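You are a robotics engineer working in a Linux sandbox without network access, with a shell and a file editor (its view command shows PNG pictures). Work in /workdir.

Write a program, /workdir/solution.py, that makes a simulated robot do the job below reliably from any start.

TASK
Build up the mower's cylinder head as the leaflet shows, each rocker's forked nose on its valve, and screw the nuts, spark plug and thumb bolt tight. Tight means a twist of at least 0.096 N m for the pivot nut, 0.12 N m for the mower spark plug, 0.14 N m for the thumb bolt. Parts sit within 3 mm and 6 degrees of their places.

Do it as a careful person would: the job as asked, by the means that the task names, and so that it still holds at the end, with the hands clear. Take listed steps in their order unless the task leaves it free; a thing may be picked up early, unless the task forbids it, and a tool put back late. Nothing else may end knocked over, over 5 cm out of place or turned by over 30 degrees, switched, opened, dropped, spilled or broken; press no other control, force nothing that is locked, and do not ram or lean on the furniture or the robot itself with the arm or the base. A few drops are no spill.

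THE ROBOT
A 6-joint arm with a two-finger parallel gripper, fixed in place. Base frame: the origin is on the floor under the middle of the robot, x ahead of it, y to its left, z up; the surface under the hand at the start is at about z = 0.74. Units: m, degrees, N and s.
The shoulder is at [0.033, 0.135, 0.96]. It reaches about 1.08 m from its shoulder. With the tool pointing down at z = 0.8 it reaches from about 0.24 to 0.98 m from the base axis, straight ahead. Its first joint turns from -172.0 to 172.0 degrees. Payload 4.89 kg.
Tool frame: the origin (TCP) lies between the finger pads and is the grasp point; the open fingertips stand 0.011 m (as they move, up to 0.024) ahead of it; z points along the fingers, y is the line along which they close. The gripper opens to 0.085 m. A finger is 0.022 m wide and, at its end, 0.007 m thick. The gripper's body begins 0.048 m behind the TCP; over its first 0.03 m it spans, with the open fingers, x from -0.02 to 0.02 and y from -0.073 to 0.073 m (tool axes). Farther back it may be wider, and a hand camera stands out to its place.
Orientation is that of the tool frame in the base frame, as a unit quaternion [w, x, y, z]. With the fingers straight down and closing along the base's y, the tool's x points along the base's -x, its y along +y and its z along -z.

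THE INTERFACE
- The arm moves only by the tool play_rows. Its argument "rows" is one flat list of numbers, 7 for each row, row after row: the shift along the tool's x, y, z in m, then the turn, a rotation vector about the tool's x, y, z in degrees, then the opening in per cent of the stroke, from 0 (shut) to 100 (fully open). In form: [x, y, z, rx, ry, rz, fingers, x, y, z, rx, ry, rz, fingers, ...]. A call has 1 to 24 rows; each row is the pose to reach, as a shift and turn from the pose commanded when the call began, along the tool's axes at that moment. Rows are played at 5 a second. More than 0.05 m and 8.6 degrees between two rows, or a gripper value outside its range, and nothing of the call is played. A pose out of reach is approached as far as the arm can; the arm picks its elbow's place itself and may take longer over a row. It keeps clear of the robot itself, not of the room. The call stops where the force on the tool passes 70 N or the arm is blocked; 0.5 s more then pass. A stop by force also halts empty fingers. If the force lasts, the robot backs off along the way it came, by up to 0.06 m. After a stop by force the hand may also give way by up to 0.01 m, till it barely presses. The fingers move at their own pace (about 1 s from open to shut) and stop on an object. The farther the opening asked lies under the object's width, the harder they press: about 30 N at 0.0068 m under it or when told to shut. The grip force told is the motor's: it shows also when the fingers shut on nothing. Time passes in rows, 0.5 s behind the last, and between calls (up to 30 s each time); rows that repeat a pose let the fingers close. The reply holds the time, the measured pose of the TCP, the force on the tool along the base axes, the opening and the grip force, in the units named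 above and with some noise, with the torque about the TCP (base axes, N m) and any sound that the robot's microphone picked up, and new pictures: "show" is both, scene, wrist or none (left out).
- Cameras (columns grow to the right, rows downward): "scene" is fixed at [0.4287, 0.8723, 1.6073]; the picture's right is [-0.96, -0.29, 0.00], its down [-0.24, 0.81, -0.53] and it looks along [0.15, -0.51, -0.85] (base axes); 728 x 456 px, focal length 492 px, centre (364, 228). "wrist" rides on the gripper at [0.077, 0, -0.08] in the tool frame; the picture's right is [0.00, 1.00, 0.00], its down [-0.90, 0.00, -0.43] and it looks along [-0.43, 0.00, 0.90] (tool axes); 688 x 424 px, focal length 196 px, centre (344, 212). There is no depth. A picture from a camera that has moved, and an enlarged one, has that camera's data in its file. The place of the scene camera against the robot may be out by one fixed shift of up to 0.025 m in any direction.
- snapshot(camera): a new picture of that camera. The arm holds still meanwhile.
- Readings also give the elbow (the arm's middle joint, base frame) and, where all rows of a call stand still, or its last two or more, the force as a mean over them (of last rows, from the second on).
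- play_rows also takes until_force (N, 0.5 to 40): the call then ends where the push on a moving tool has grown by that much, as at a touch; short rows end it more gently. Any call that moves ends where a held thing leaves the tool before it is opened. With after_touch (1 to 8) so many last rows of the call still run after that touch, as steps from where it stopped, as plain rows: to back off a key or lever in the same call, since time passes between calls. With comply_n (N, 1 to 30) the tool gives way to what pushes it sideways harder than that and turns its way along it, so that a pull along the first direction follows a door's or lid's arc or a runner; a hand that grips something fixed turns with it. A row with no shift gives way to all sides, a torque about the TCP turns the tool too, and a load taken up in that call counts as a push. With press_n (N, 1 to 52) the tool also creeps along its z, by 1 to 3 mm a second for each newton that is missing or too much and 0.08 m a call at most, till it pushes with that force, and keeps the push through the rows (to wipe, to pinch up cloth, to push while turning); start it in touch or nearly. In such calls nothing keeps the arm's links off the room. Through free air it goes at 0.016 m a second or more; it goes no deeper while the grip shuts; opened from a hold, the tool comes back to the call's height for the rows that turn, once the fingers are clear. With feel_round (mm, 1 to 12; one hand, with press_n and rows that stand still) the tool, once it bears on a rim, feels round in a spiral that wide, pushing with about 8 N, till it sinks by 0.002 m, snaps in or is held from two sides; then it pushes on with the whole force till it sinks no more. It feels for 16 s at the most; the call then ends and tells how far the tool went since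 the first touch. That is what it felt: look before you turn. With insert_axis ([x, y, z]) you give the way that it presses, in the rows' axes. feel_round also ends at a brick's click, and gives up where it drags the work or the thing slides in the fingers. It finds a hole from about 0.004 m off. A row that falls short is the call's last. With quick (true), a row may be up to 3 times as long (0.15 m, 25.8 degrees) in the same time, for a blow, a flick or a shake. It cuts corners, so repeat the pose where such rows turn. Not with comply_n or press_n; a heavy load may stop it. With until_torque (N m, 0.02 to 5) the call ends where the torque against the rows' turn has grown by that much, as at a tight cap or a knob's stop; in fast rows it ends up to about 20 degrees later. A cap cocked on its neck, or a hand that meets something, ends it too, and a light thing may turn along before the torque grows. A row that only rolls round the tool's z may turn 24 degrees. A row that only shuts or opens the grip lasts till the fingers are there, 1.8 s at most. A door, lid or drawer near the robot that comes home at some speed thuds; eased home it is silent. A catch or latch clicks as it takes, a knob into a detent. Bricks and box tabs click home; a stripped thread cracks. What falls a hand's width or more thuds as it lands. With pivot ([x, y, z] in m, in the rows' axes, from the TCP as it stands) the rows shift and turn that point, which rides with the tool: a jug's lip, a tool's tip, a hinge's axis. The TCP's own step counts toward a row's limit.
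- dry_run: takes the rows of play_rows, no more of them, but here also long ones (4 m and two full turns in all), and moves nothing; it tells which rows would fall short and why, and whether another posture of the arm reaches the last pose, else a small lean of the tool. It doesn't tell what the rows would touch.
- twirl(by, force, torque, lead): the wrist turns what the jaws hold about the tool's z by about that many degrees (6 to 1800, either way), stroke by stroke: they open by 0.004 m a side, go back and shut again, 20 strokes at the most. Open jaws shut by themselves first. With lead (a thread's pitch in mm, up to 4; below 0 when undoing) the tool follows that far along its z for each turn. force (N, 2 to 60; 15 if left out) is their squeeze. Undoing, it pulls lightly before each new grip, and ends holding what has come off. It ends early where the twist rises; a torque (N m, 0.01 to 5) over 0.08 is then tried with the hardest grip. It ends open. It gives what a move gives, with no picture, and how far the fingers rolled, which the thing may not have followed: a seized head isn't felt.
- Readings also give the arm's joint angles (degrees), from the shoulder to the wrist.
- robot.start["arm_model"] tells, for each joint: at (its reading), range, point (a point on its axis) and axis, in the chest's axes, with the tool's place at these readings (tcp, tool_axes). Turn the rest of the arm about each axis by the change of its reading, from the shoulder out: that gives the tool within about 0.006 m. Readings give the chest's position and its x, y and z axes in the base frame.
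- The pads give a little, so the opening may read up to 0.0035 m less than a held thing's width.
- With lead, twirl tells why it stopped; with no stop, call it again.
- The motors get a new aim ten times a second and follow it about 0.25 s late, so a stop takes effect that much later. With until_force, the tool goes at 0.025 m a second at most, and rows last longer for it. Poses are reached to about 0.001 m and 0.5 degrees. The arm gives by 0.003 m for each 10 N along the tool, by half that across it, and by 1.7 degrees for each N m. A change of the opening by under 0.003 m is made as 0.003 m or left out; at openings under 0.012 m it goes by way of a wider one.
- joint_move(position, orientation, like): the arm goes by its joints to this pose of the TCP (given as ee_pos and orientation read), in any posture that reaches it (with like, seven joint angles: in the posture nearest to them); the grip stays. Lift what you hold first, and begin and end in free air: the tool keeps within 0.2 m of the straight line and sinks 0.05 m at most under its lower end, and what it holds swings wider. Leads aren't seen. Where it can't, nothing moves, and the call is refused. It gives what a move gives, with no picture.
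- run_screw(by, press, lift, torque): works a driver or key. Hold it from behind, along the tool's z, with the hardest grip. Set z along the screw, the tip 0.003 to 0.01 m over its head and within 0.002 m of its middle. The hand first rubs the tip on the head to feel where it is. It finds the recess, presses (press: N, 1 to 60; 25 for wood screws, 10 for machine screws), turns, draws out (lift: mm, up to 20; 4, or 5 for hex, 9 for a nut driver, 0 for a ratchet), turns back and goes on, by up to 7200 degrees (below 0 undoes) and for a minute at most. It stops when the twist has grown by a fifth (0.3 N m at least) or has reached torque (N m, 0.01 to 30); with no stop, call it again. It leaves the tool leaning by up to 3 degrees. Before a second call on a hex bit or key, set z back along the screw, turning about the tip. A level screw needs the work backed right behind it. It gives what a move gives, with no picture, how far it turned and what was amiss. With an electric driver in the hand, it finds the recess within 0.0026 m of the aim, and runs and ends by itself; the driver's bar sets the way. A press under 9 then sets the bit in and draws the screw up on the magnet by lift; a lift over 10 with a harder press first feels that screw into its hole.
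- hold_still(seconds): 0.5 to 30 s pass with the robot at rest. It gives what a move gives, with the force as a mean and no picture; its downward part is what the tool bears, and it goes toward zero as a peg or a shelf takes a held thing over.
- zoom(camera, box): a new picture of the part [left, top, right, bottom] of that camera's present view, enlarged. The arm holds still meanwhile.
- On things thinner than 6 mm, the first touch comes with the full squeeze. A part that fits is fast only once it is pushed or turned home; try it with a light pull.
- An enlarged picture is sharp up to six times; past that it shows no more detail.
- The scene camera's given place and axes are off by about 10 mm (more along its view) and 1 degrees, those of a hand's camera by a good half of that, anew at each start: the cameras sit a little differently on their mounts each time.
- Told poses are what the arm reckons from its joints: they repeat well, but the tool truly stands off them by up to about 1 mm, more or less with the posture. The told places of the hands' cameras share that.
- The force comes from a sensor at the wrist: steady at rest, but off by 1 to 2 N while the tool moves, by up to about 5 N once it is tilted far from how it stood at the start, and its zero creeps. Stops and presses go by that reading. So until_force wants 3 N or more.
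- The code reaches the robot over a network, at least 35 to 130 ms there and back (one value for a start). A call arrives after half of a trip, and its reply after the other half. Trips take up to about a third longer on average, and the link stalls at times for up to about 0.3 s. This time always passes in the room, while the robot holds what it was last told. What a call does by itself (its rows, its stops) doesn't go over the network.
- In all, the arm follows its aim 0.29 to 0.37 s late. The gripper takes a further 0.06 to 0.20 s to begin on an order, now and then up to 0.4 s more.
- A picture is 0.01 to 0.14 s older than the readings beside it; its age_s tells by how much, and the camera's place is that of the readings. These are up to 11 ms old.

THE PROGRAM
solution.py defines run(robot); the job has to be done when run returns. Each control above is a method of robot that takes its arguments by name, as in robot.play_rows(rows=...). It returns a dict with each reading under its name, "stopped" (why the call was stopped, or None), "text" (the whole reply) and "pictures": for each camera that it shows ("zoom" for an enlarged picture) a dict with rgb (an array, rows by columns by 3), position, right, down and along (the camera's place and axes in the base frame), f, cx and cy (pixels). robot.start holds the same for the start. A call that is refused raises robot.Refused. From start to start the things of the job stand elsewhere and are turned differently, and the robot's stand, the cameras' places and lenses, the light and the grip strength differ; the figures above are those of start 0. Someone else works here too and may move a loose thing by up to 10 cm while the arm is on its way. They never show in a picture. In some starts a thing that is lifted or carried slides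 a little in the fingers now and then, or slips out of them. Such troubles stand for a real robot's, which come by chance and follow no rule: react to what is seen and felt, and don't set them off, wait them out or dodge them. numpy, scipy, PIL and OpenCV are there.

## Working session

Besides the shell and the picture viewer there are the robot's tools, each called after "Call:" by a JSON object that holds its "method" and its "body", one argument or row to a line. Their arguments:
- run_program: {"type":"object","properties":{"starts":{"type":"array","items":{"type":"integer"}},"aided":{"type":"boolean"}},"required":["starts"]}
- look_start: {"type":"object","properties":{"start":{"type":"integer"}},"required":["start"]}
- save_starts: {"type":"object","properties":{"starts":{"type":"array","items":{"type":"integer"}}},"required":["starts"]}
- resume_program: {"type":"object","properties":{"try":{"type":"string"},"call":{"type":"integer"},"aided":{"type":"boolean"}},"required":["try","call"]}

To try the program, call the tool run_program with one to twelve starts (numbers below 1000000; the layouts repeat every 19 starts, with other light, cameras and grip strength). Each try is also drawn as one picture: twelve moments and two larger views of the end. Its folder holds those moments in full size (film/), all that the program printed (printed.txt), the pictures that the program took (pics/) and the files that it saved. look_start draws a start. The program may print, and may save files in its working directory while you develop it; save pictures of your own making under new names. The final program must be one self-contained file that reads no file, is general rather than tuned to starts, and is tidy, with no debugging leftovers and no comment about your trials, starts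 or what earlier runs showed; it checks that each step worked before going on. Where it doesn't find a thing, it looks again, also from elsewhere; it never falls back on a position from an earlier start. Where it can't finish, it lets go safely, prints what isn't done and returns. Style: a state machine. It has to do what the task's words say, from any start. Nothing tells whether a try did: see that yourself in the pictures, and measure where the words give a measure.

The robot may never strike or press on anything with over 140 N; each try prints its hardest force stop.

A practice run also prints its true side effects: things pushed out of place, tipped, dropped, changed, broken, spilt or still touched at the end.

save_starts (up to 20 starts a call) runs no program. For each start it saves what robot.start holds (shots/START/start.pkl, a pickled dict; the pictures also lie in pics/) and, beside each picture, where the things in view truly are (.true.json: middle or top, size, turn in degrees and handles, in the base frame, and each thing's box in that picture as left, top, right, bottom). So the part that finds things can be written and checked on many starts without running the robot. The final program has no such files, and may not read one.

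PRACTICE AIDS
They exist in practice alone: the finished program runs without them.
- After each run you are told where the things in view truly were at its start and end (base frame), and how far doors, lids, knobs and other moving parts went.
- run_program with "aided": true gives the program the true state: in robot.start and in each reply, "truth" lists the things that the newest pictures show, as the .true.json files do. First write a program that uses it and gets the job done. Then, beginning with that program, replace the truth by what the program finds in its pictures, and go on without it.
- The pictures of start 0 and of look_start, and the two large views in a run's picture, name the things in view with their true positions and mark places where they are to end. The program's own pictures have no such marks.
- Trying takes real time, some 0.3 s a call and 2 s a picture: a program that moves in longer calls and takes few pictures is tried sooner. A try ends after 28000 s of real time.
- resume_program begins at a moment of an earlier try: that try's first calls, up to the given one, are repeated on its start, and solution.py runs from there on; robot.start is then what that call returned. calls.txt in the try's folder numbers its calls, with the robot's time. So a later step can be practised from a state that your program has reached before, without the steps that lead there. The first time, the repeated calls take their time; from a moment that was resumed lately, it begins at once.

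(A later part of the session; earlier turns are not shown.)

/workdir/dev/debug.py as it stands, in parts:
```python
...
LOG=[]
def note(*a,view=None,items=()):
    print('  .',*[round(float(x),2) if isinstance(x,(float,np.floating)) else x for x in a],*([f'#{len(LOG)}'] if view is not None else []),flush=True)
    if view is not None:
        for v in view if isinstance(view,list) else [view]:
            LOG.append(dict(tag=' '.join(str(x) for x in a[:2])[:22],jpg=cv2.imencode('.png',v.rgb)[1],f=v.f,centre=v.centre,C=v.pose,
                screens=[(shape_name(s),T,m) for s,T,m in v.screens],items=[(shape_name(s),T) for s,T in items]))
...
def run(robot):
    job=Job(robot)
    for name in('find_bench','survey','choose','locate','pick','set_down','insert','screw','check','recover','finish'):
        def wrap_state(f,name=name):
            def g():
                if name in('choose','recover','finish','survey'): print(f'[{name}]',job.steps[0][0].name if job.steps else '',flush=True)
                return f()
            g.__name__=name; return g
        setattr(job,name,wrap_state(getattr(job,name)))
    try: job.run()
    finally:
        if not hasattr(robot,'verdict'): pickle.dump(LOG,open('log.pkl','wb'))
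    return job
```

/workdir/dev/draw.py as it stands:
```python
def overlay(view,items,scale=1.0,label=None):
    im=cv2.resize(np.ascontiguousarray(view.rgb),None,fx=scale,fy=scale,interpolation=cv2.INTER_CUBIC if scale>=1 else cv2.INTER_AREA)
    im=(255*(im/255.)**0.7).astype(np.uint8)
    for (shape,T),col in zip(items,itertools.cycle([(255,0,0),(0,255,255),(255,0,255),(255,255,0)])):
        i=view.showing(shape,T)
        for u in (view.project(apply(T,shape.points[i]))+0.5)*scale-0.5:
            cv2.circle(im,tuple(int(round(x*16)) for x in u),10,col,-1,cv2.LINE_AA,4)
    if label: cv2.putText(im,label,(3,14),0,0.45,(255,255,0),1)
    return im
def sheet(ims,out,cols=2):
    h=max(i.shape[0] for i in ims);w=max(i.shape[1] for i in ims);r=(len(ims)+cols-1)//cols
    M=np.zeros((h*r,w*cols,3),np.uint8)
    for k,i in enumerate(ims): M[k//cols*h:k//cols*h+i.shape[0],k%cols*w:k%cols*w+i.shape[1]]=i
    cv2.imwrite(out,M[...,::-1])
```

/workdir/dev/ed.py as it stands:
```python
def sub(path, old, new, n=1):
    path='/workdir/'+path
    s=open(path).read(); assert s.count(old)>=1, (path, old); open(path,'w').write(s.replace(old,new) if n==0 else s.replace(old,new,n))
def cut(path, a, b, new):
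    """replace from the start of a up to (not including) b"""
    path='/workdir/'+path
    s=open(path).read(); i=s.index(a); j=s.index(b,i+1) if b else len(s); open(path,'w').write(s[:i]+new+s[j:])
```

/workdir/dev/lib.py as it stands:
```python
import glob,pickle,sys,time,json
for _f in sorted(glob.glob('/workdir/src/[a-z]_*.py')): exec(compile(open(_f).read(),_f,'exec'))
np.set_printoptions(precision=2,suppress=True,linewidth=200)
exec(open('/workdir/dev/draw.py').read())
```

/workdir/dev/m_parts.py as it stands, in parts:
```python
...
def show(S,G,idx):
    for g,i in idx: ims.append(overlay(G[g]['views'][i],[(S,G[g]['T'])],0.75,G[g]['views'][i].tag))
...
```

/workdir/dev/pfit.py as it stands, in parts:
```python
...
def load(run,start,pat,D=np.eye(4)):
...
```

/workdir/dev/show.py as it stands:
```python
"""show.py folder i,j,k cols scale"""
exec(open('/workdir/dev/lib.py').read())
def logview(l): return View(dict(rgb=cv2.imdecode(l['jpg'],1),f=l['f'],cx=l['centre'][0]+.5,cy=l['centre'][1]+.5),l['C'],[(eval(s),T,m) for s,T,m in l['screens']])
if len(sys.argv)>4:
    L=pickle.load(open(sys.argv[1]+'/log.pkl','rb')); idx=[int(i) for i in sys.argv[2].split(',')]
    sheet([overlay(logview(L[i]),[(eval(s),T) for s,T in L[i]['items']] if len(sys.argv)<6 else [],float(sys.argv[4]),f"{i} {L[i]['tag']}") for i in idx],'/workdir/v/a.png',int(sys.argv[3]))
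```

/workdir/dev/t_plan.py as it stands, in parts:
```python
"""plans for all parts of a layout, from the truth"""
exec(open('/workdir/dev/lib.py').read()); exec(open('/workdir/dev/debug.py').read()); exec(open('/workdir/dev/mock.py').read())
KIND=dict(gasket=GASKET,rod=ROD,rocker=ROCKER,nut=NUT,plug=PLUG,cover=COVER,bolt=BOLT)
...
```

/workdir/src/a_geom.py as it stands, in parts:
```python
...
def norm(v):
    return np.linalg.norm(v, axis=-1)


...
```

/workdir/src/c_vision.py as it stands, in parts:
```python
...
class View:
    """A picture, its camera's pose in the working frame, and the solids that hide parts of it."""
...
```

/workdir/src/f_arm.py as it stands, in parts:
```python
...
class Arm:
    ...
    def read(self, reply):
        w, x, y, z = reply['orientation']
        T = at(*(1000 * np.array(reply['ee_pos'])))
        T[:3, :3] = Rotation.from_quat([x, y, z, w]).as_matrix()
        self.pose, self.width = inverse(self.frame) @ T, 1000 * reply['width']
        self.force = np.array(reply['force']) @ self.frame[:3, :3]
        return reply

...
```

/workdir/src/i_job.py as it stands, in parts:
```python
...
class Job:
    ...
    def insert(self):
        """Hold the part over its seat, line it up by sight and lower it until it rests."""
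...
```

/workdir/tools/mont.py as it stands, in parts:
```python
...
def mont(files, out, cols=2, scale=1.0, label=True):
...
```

```bash
cd /workdir && python3 - <<'E'
exec(open('/workdir/dev/ed.py').read())
sub('dev/debug.py',"USUAL={","USUAL={\"joints allow a turn about the tool's z of\",")
sub('dev/debug.py',"LOG=[]\n","""LOG=[]; TEXT=[]
import builtins
def print(*a,**k):
    if '__MOCK__' in globals(): return builtins.print(*a,**k)
    s=' '.join(str(x) for x in a); TEXT.append(s)
    if s[0] not in ' [' and not s.startswith('done') and sum(t[0] not in ' [' and not t.startswith('done') for t in TEXT)<8: builtins.print(s)
""")
sub('dev/debug.py',"        if not hasattr(robot,'verdict'): pickle.dump(LOG,open('log.pkl','wb'))","        if not hasattr(robot,'verdict'): pickle.dump(LOG,open('log.pkl','wb')); open('notes.txt','w').write('\\n'.join(TEXT)+'\\n')")
open('/workdir/dev/lib.py','a').write("__MOCK__=True\n")
E
grep -v "joints allow\|still moving" runs/011_start21/printed.txt | cut -c1-190 | head -60; grep -c "still moving" runs/011_start21/printed.txt
```

```text
  . calibration 0.12 5 [ 1.52 -1.33  7.89  0.16 -0.24 -0.16] #0
[survey] gasket
  . surveyed cover 0.79 [325.25  59.48  34.14] 0.44
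  . surveyed thumb bolt 0.59 [ 407.51 -109.65   -0.39] 80.65
  . surveyed rocker 0.72 [-343.76  -62.78    9.16] 7.23
  . surveyed rocker 0.69 [   2.06 -117.17    7.61] 0.42
  . surveyed nut 0.77 [-228.53  -68.67    7.36] 0.49
  . surveyed nut 0.74 [168.33  13.53   6.57] 1.16
[choose] gasket
  . located gasket 0.83 [-240.41   57.74   11.64] 0.44 #1
  . plan True opening 21 up in tool [-0.26  0.   -0.97] penalty 0.7
  . last look 0.77 [-0.57  0.21 -0.18  0.01  0.    0.03] #3
  . gripped 6.8 7 short 0.13
  . hold 0.79 [-0.61 -0.6   0.25  0.07 -0.04 -0.13] 0.8 [-0.68 -0.65  0.27  0.01 -0.06 -0.17] #4
  . hold 0.84 [-0.06 -0.13 -0.02 -0.02  0.03 -0.06] 0.84 [-0.05 -0.18 -0.06 -0.04  0.01 -0.06] #5
  . head 0.73 [-0.2  -0.21  0.19  0.01  0.   -0.04] #6
  . lowered 0.21 ride 0.0 [0.3  0.45] [-0.23 -0.59  0.  ]
  . check gasket 0.79 [ 0.49  0.22  0.41 -0.12  0.01  0.04] 0.41 #7
done: gasket
[choose] push rod
  . located push rod 0.44 [168.02 -86.82  52.38] 2.4 #9
  . plan True opening 20 up in tool [ 0.04  0.   -1.  ] penalty 0.0
  . last look 0.34 [-0.15  0.08  0.   -0.    0.   -0.  ] #11
  . gripped 6.0 6 short 0.13
  . hold 0.38 [ 0.28 -0.04 -0.01 -0.05 -0.1   0.  ] 0.57 [-0.72 -9.82 -0.48 -4.48  0.82  0.01] #12
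  . hold 0.43 [ 0.24 -0.05  0.02 -0.08 -0.17  0.  ] 0.61 [ 1.1   9.09 -0.97  2.62 -0.35  0.48] #13
  . head 0.64 [-0.26  0.21 -0.    0.03  0.02  0.01] #14
  . lowered 9.53 ride 0.0 [-0.35 -0.44] [-0.78  0.44 -0.3 ]
  . hold 0.47 [ 0.64  0.01  0.01  0.   -0.45  0.  ] 0.57 [ 0.42 -4.24 -1.21 -1.14 -0.26  0.38] #15
  . head 0.61 [-0.2  -0.01  0.19  0.02 -0.   -0.01] #16
  . lowered 57.32 ride 0.0 [0.31 0.25] [-0.28  0.42  0.6 ]
  . hold 0.48 [ 0.08 -0.05  0.02 -0.11 -0.14  0.  ] 0.76 [-0.01  6.68 -0.62  3.9  -0.32  0.42] #17
  . head 0.62 [-0.27 -0.02  0.15  0.02  0.   -0.04] #18
  . lowered 6.98 ride 0.0 [-0.3   0.11] [-1.77  0.59 -0.6 ]
  . hold 0.52 [ 0.83  0.15 -0.06  0.33 -0.64 -0.  ] 0.46 [ 1.5   9.12  0.61  2.79 -0.95 -0.12] #19
  . head 0.62 [-0.13 -0.02  0.21  0.02  0.01 -0.05] #20
  . lowered -0.05 ride 0.0 [0.02 0.11] [-0.09  0.11  4.7 ]
  . check push rod 0.68 [ 0.92 -0.73 -0.62 -0.08 -0.33  0.04] -0.62 #21
done: push rod
[choose] push rod
  . located push rod 0.5 [212.81 -89.4   40.4 ] 2.61 #23
  . plan True opening 20 up in tool [ 0.05 -0.01 -1.  ] penalty 0.0
  . last look 0.43 [-0.03 -0.46 -0.03  0.   -0.    0.  ] #25
  . gripped 6.0 6 short 1.73
  . hold 0.2 [ 0.06  0.05 -0.03  0.05 -0.18 -0.  ] 0.46 [ 7.01 11.09  0.95  1.27 -1.55 -0.06] #26
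  . hold 0.51 [ 0.18 -0.2   0.06 -0.24  0.03  0.  ] 0.55 [-13.56 -22.53   3.16 -23.63  14.38   0.34] #27
  . head 0.75 [-0.05  0.05  0.23 -0.   -0.01 -0.02] #28
  . lowered 49.19 ride 0.0 [ 0.48 -0.14] [-0.42  1.62  0.2 ]
  . hold 0.35 [ 0.22  0.22 -0.07  0.26 -0.47  0.01] 0.64 [ -4.91  -9.53  -0.04 -14.71   9.01  -0.3 ] #29
  . head 0.76 [-0.   -0.05  0.08  0.   -0.02 -0.01] #30
  . lowered 50.69 ride 0.0 [ 0.27 -0.89] [-0.94 -0.65  0.3 ]
  . hold 0.49 [-0.14  0.04  0.06  0.03  0.22 -0.01] 0.46 [-4.91 -5.45 -0.37  1.31 -1.57 -0.26] #31
  . head 0.75 [ 0.33 -0.21  0.22  0.01 -0.01 -0.02] #32
  . lowered 50.67 ride 0.0 [ 0.24 -0.46] [-0.91 -0.25 -0.2 ]
  . hold 0.42 [ 0.11  0.13 -0.06  0.14 -0.26 -0.01] 0.37 [-4.76 -4.37 -2.89 -2.18  0.99  0.21] #33
  . head 0.75 [ 0.02  0.    0.23  0.01 -0.01 -0.05] #34
  . lowered 40.57 ride 0.0 [0.07 0.12] [-0.3  -0.08  0.4 ]
  . hold 0.37 [ 0.22 -0.13 -0.01 -0.11 -0.21 -0.  ] 0.26 [  1.67 -14.24  -1.77  -3.28   2.38  -0.04] #35
  . head 0.75 [ 0.04  0.24  0.23  0.01 -0.01 -0.01] #36
  . lowered 40.75 ride 0.0 [ 0.13 -0.  ] [-1.16  0.86 -0.2 ]
79
```

```bash
cd /workdir && python3 dev/show.py runs/011_start21 9,10,12,13,23,24 2 0.9
```

```text
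Traceback (most recent call last):
  File "/workdir/dev/show.py", line 5, in <module>
    L=pickle.load(open(sys.argv[1]+'/log.pkl','rb')); idx=[int(i) for i in sys.argv[2].split(',')]
                  ~~~~^^^^^^^^^^^^^^^^^^^^^^^^^^^^^
FileNotFoundError: [Errno 2] No such file or directory: 'runs/011_start21/log.pkl'
```

View /workdir/v/a.png

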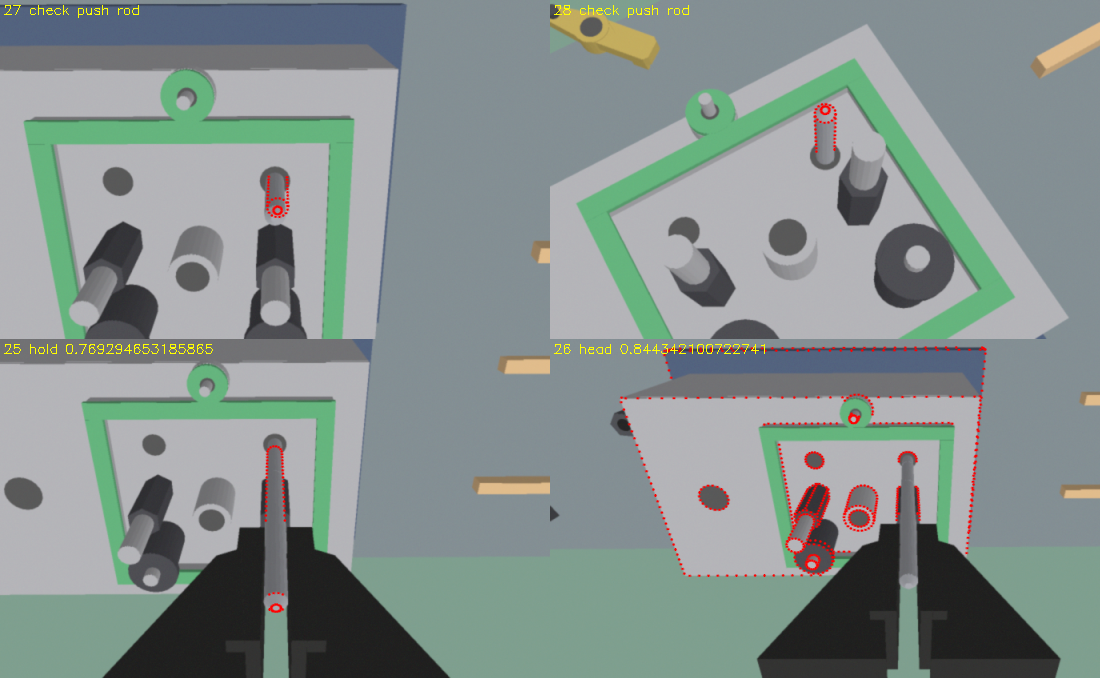

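```bash
cd /workdir && ls -la runs/011_start21 | head; ls runs/011_start21/pics | head -8; ls runs/011_start21/pics | wc -l; du -sh runs/011_start21 runs/010_start19 runs/008_start2; ls -la runs/008_start2/*.pkl runs/010_start19/*.pkl; tail -3 runs/011_start21/printed.txt; df -h /workdir | tail -1; sed -n 1,5p runs/011_start21/calls.txt | cut -c1-200
```

```text
total 1984
drwxr-xr-x  4 agent agent    4096 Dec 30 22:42 .
drwxr-xr-x 24 agent agent    4096 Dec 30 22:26 ..
-rw-r--r--  1 agent agent   11679 Jan  1  1970 calls.txt
drwxr-xr-x  2 agent agent    4096 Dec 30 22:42 film
-rw-r--r--  1 agent agent 1852329 Jan  1  1970 film.png
drwxr-xr-x  2 agent agent   20480 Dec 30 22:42 pics
-rw-r--r--  1 agent agent   37813 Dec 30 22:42 printed.txt
-rw-r--r--  1 agent agent   83389 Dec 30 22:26 solution.py
000_scene.json
000_scene.png
000_wrist.json
000_wrist.png
001_scene.json
001_scene.png
003_zoom.json
003_zoom.png
418
90M	runs/011_start21
35M	runs/010_start19
82M	runs/008_start2
-rw-r--r-- 1 agent agent 47296092 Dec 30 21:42 runs/008_start2/log.pkl
-rw-r--r-- 1 agent agent 21893249 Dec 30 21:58 runs/010_start19/log.pkl
not done: spark plug
not done: cover
not done: thumb bolt
/dev/vda        252G  2.3G   79G   3% /
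1 0.1 s snapshot
2 4.0 s play_rows
3 4.2 s zoom
4 6.8 s play_rows
5 7.0 s zoom
```

```bash
cd /workdir && python3 - <<'E'
exec(open('/workdir/dev/ed.py').read())
sub('dev/debug.py',"jpg=cv2.imencode('.png',v.rgb)[1],","jpg=cv2.imencode('.png',v.rgb)[1] if '__MOCK__' in globals() else int(v.rgb.sum(dtype=np.int64)),")
sub('dev/debug.py',"if not hasattr(robot,'verdict'):","if '__MOCK__' not in globals():")
open('/workdir/dev/show.py','w').write('''"""show.py folder i,j,k cols scale [raw]"""
exec(open('/workdir/dev/lib.py').read())
import os
def load_log(folder):
    L=pickle.load(open(folder+'/log.pkl','rb'))
    if L and isinstance(L[0]['jpg'],int):
        ix=f'/tmp/ix_{os.path.basename(folder)}.pkl'
        if not os.path.exists(ix): pickle.dump({int(cv2.imread(f).sum(dtype=np.int64)):f for f in glob.glob(folder+'/pics/*.png')},open(ix,'wb'))
        ix=pickle.load(open(ix,'rb'))
        for l in L: l['file']=ix.get(l['jpg'])
    return L
def logview(l):
    rgb=cv2.imread(l['file'])[...,::-1].copy() if 'file' in l else cv2.imdecode(l['jpg'],1)
    return View(dict(rgb=rgb,f=l['f'],cx=l['centre'][0]+.5,cy=l['centre'][1]+.5),l['C'],[(eval(s),T,m) for s,T,m in l['screens']])
if len(sys.argv)>4 and 'show.py' in sys.argv[0]:
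    L=load_log(sys.argv[1]); idx=[int(i) for i in sys.argv[2].split(',')]
    sheet([overlay(logview(L[i]),[(eval(s),T) for s,T in L[i]['items']] if len(sys.argv)<6 else [],float(sys.argv[4]),f"{i} {L[i]['tag']}") for i in idx],'/workdir/v/a.png',int(sys.argv[3]))
''')
E
ls runs/011_start21/pics/*zoom.png | sed -n 18,48p | xargs -n1 basename | tr '\n' ' '; cat tools/mont.py | head -20
```

```text
049_zoom.png 052_zoom.png 054_zoom.png 057_zoom.png 061_zoom.png 063_zoom.png 067_zoom.png 069_zoom.png 072_zoom.png 078_zoom.png 080_zoom.png 093_zoom.png 095_zoom.png 100_zoom.png 101_zoom.png 115_zoom.png 117_zoom.png 120_zoom.png 122_zoom.png 124_zoom.png 126_zoom.png 129_zoom.png 133_zoom.png 135_zoom.png 147_zoom.png 149_zoom.png 154_zoom.png 156_zoom.png 157_zoom.png 165_zoom.png 167_zoom.png import sys
from PIL import Image, ImageDraw
def mont(files, out, cols=2, scale=1.0, label=True):
    ims=[Image.open(f).convert('RGB') if isinstance(f,str) else f for f in files]
    if scale!=1: ims=[i.resize((int(i.width*scale),int(i.height*scale)),Image.LANCZOS) for i in ims]
    w=max(i.width for i in ims);h=max(i.height for i in ims)
    rows=(len(ims)+cols-1)//cols
    M=Image.new('RGB',(w*cols,h*rows))
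    for k,i in enumerate(ims):
        if label and isinstance(files[k],str):
            d=ImageDraw.Draw(i); t='/'.join(files[k].split('/')[-3:]); d.rectangle([0,0,6*len(t)+4,11],fill=(0,0,0)); d.text((2,0),t,fill=(255,255,0))
        M.paste(i,((k%cols)*w,(k//cols)*h))
    M.save(out)
if __name__=='__main__':
    mont(sys.argv[4:],sys.argv[1],int(sys.argv[2]),float(sys.argv[3]))
```

```bash
cd /workdir && P=runs/011_start21/pics; python3 tools/mont.py v/a.png 2 0.9 $P/067_zoom.png $P/069_zoom.png $P/078_zoom.png $P/080_zoom.png $P/124_zoom.png $P/126_zoom.png
```

```text
(no output)
```

View /workdir/v/a.png

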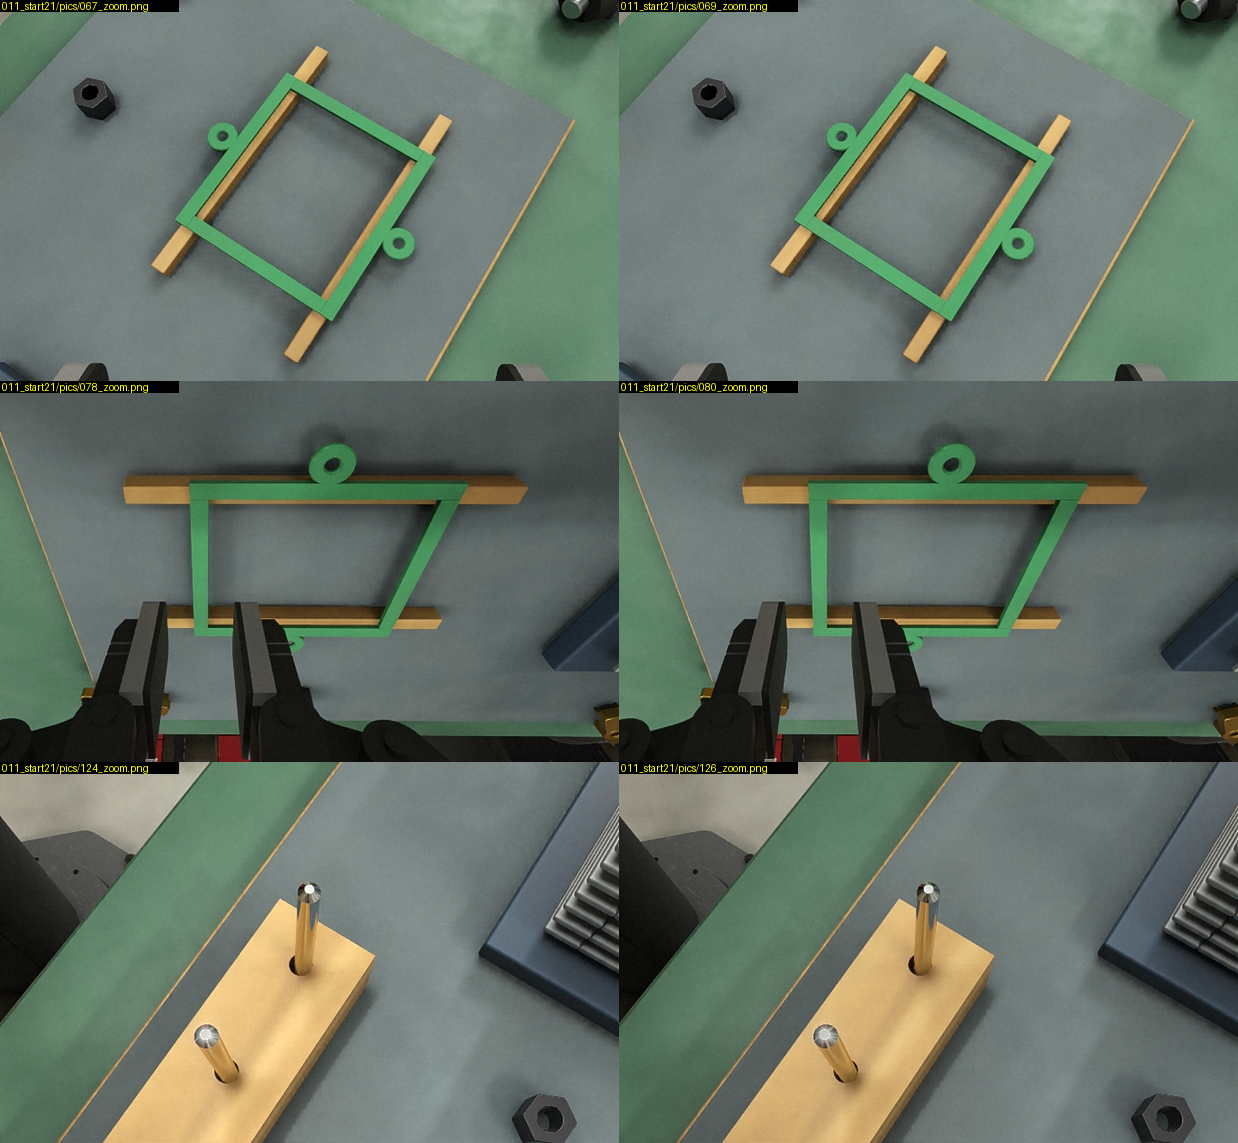

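```bash
cd /workdir && P=runs/011_start21/pics; python3 - <<'E'
import json,glob,numpy as np
P='/workdir/runs/011_start21/pics/'
calls={int(l.split()[0]):l.split()[-1] for l in open('/workdir/runs/011_start21/calls.txt') if l[0].isdigit()}
out=[]
for n,c in calls.items():
    if c=='hold_still':
        try:
            a,b=[json.load(open(glob.glob(P+f'{k:03d}_*.json')[0])) for k in (n-1,n+1)]
            out.append((np.linalg.norm(np.array(a['position'])-b['position'])*1000,np.degrees(np.linalg.norm(np.array(a['along'])-b['along'])),a.get('age_s',0)))
        except Exception as e: print(e)
print(np.round(out[:14],2).tolist(),np.mean(out,0)); print(a)
print([f'{n}{c[0]}' for n,c in calls.items() if 128<n<200 and c!='play_rows'])
E
python3 tools/mont.py v/a.png 2 0.9 $P/135_zoom.png $P/149_zoom.png $P/156_zoom.png $P/167_zoom.png
```

```text
list index out of range
list index out of range
list index out of range
list index out of range
list index out of range
list index out of range
list index out of range
list index out of range
list index out of range
list index out of range
list index out of range
list index out of range
list index out of range
list index out of range
list index out of range
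list index out of range
list index out of range
list index out of range
list index out of range
list index out of range
list index out of range
list index out of range
list index out of range
list index out of range
list index out of range
list index out of range
list index out of range
list index out of range
list index out of range
list index out of range
list index out of range
list index out of range
list index out of range
list index out of range
list index out of range
list index out of range
list index out of range
list index out of range
list index out of range
list index out of range
list index out of range
list index out of range
list index out of range
list index out of range
list index out of range
list index out of range
list index out of range
list index out of range
list index out of range
list index out of range
list index out of range
list index out of range
list index out of range
list index out of range
list index out of range
list index out of range
list index out of range
list index out of range
list index out of range
list index out of range
list index out of range
[[220.3, 0.12, 0.03], [230.07, 0.47, 0.04], [0.0, 0.0, 0.04], [0.1, 0.0, 0.02], [0.0, 0.01, 0.03], [0.0, 0.0, 0.04], [137.07, 39.2, 0.03], [220.0, 0.04, 0.04], [136.22, 39.09, 0.04], [0.0, 0.01, 0.03], [0.0, 0.01, 0.03], [189.4, 0.02, 0.04], [219.8, 0.02, 0.04], [0.0, 0.0, 0.04]] [9.79263492e+01 4.39270961e+00 3.68888889e-02]
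{'position': [0.4933, -0.1334, 1.0693], 'right': [0.8398, 0.5429, 0.0019], 'down': [0.5338, -0.8264, 0.1794], 'along': [0.0989, -0.1497, -0.9838], 'f': 375.5, 'cx': 342.8, 'cy': 259.7, 'age_s': 0.037}
['129h', '130z', '131z', '138z', '139h', '140z', '141z', '151z', '152h', '153z', '154z', '161z', '162h', '163z', '164z', '178z', '179h', '180z', '182z', '183h', '184z', '186z', '187h', '188z', '190z', '191h', '192z', '196z']
```

View /workdir/v/a.png

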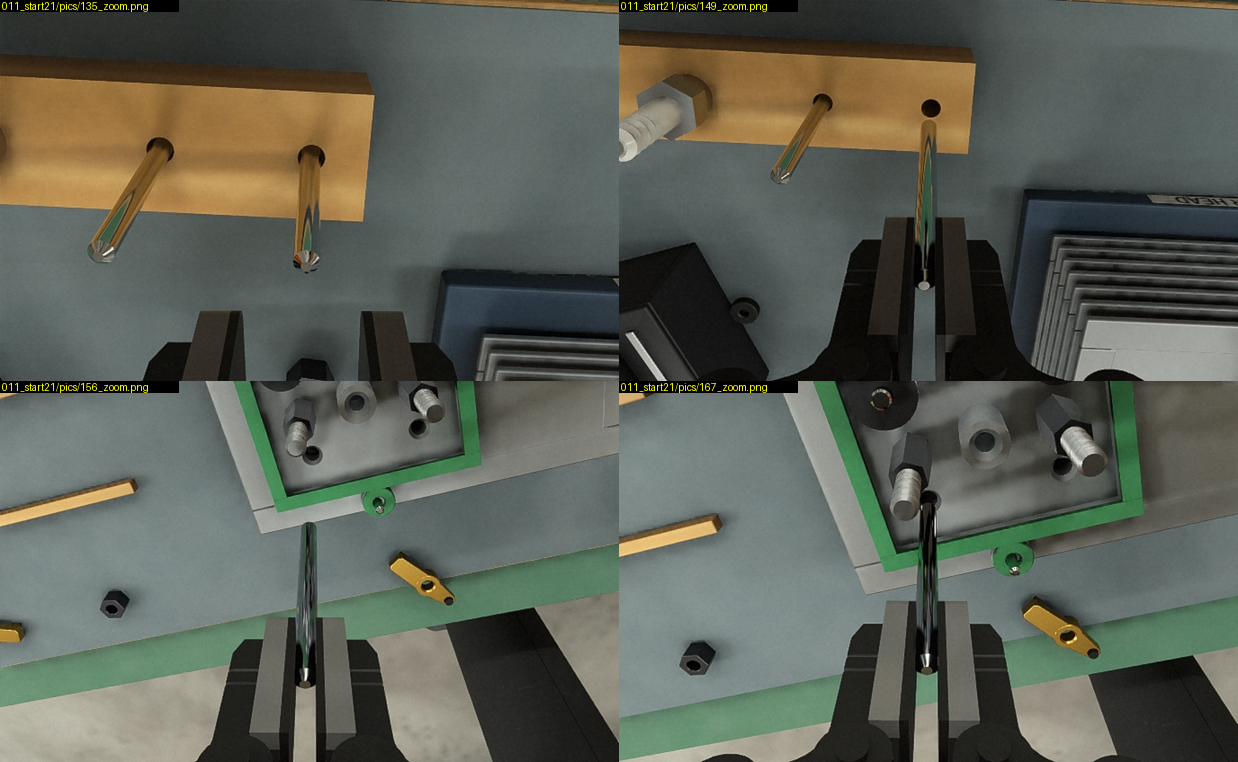

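```bash
cd /workdir && python3 - <<'E'
import json,glob,numpy as np,sys
sys.path.insert(0,'tools'); from mont import mont
from PIL import Image
out=[];last=None
for f in sorted(glob.glob('runs/011_start21/pics/*_zoom.json'))[95:]:
    j=json.load(open(f)); d=np.array([.631,-.033,.755])-j['position']; z=d@j['along']; u=j['f']*(d@j['right'])/z+j['cx']; v=j['f']*(d@j['down'])/z+j['cy']
    if 60<u<628 and 50<v<374 and (last is None or np.linalg.norm(np.array(j['position'])-last)>.01):
        last=np.array(j['position']); out.append(Image.open(f[:-4]+'png').convert('RGB').crop((int(u)-100,int(v)-80,int(u)+100,int(v)+80)))
print(len(out)); mont(out[:8],'v/a.png',4,1.5)
E
cat dev/data.py dev/t_close.py; python3 -c "
import json;print(json.load(open('/workdir/shots/2/pics/000_wrist.true.json'))['things'][:2])"
```

```text
17
STARTS=(19,20,24,26,27,30,31,32,34)
def load10(s):
    """log of a survey run, with the camera recalibrated"""
    import os
    L=pickle.load(open(f'/workdir/runs/010_start{s}/log.pkl','rb')); T=L[[l['tag'] for l in L].index('truth')]
    fix={19:([-2.39,-2.2,-9.4,-.33,-.82,-.24],[2.17,-2.09,1.94,0,0,-.34]),30:([6.67,3.16,-1.49,.16,-.08,.28],[-1.36,3.64,-.14,0,0,0])}
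    if s in fix:
        for l in L:
            if l['tag'] in('survey','close'): l['C']=l['C']@inverse(T['D'])@from_vector(fix[s][0])
        T['H']=T['H']@from_vector(fix[s][1]); T['B']=placed(T['H']@inverse(HEAD_ON_BOARD),[*(T['H']@inverse(HEAD_ON_BOARD))[:2,3],0])
    return L,T
def mkview(l,T): return View(l['pic'],l['C'],[(hand_shape(round(l['width']))[0],l['pose'],.8),(HEAD,T['H'],.3),(BOARD,T['B'],.3)])
exec(open('/workdir/dev/lib.py').read()); exec(open('/workdir/dev/data.py').read())
KN={'gasket':GASKET,'rocker':ROCKER,'nut':NUT,'valve':COVER,'bolt':BOLT,'plug':PLUG,'rod':ROD}
rng=np.random.default_rng(1); ims=[]
for s in STARTS:
    L,T=load10(s); o=''; t=time.time()
    for i,(n,P,tilt,size) in enumerate(T['things']):
        vs=[mkview(l,T) for l in L if l['tag']=='close' and l['i']==i]
        if not vs: continue
        k=[KN[x] for x in KN if x in n][0]; p=P[:3,3]+rng.normal(size=3)*2
        guesses=[placed(R,p-R[:3,:3]@k.shape.middle) for R in attitudes(k)]
        sc,Q=search(k.shape,guesses,vs,8,(4,4,4,10,10,10),6)
        one=[fit(k.shape,Q,[v],(2,2,2,4,4,4),1.5)[1] for v in vs]
        o+=f" {k.name[-3:]} {sc:.2f} d{norm(apply(Q,k.shape.middle)-P[:3,3]):.1f} t{angle(Q[:3,2],UP):.0f}/{tilt}"
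        if sc<.6 or k is BOLT and s<27:
            for v in vs: ims.append(overlay(v,[(k.shape,Q)],.8,f'{s} {sc:.2f}')[20:320,125:425])
    print(s,f'{time.time()-t:.0f}s',o)
sheet(ims[:16],'/workdir/v/a.png',4)
[{'name': 'cover gasket', 'centre': [0.627, 0.4, 0.762], 'size': [0.1, 0.122, 0.002], 'yaw': -90.0, 'tilt': 0, 'foot_top_z': [0.761, 0.763], 'box': [340, 225, 381, 266]}, {'name': 'push rod', 'centre': [0.504, -0.015, 0.799], 'size': [0.006, 0.006, 0.088], 'yaw': -90.0, 'tilt': 3, 'foot_top_z': [0.755, 0.843], 'box': [147, 205, 175, 221]}]
```

View /workdir/v/a.png

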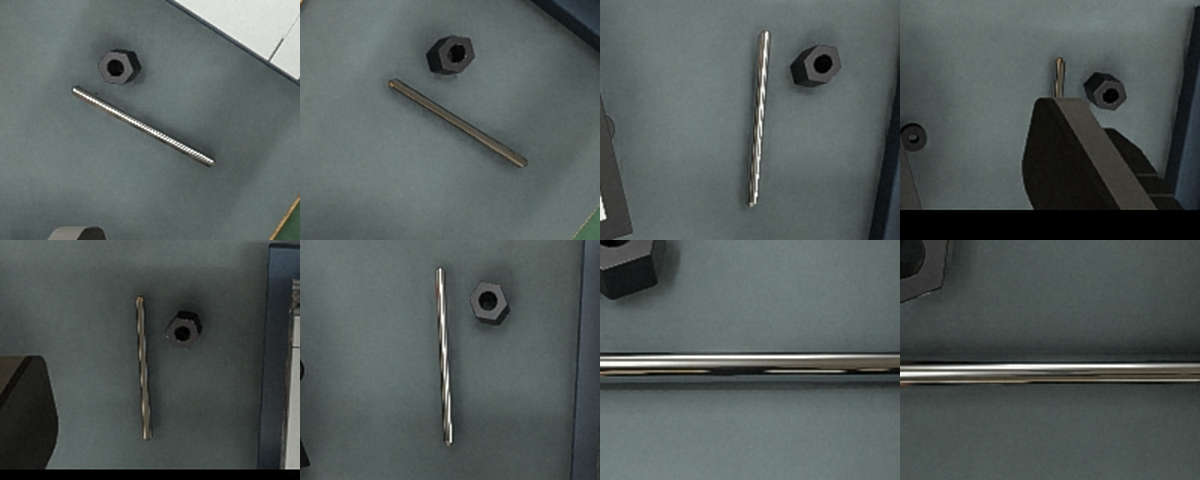

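```bash
cd /workdir && grep -v "joints allow\|still moving\|surveyed \(cover\|thumb\|rocker\|nut\)" runs/011_start21/printed.txt | cut -c1-170 | sed -n 55,125p
```

```text
  . hold 0.41 [-0.08  0.04 -0.09  0.09  0.02  0.  ] 0.36 [ -8.89 -12.43  -3.82  -9.85   4.99  -0.21] #37
  . head 0.75 [ 0.06 -0.26  0.12  0.01 -0.01 -0.03] #38
  . lowered 40.44 ride 0.0 [-0.21  0.91] [-0.86  0.75  0.3 ]
insert: the push rod does not go in
[recover] push rod
  . set down -2.5 up in tool [-0.22  0.   -0.98] up in part [-0.02 -0.04  1.  ]
  . located push rod 0.21 [184.93  79.83  37.87] 32.78 #39
locate: the push rod is not where it was
[recover] push rod
[survey] push rod
  . surveyed push rod 0.56 [-41.89 104.6   78.57] 89.95
[choose] push rod
  . located push rod 0.49 [-31.07 105.22  53.59] 79.97 #41
locate: no way to take the push rod
[recover] push rod
[survey] push rod
  . surveyed push rod 0.45 [-32.71   5.81  79.97] 92.55
[choose] push rod
  . located push rod 0.55 [-19.63   3.9   82.39] 88.13 #43
  . plan True opening 20 up in tool [-0.23 -0.   -0.97] penalty 1.4
  . last look 0.19 [-0.26 -0.   -0.07  0.   -0.04  0.  ] #45
  . located push rod 0.59 [-7.61  2.17 84.84] 85.84 #46
  . plan True opening 13 up in tool [-0.26 -0.5  -0.83] penalty 1.4
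  . last look 0.32 [-0.26 -0.02 -0.14  0.    0.01 -0.  ] #48
  . gripped 0.0 6 short 1.51
pick: the fingers did not close on the push rod
[recover] push rod
[survey] push rod
  . surveyed push rod 0.47 [192.9   40.95   3.57] 82.64
[choose] push rod
  . located push rod 0.55 [192.36  39.65   1.  ] 90.41 #49
locate: no way to take the push rod
[recover] push rod
[survey] push rod
  . surveyed push rod 0.63 [-31.88   4.25  87.93] 90.11
[choose] push rod
  . located push rod 0.49 [-19.74   3.13  79.72] 80.01 #51
  . plan False opening 20 up in tool [-0.17 -0.   -0.98] penalty 2.4
  . last look 0.49 [-0.04  0.08  0.48  0.    0.08 -0.01] #53
pick: the fingers met something 3 mm too early
[recover] push rod
[survey] push rod
  . surveyed push rod 0.83 [-3.3  86.68 79.72] 90.24
[choose] push rod
  . located push rod 0.26 [ 1.97 85.44 90.85] 73.59 #54
locate: the push rod is not where it was
[recover] push rod
[survey] push rod
  . surveyed push rod 0.6 [-76.41  34.23  69.68] 89.03
[choose] push rod
  . located push rod 0.44 [-72.97  32.6   71.19] 78.02 #56
  . plan True opening 20 up in tool [-0.13 -0.49 -0.86] penalty 1.4
  . last look 0.14 [-0.19 -0.04 -0.18  0.   -0.    0.  ] #58
  . located push rod 0.43 [-58.28  32.21  72.34] 97.46 #59
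locate: the push rod is not where it was
[finish] push rod
not done: push rod
not done: rocker
not done: rocker
not done: nut
not done: nut
not done: spark plug
not done: cover
not done: thumb bolt
```

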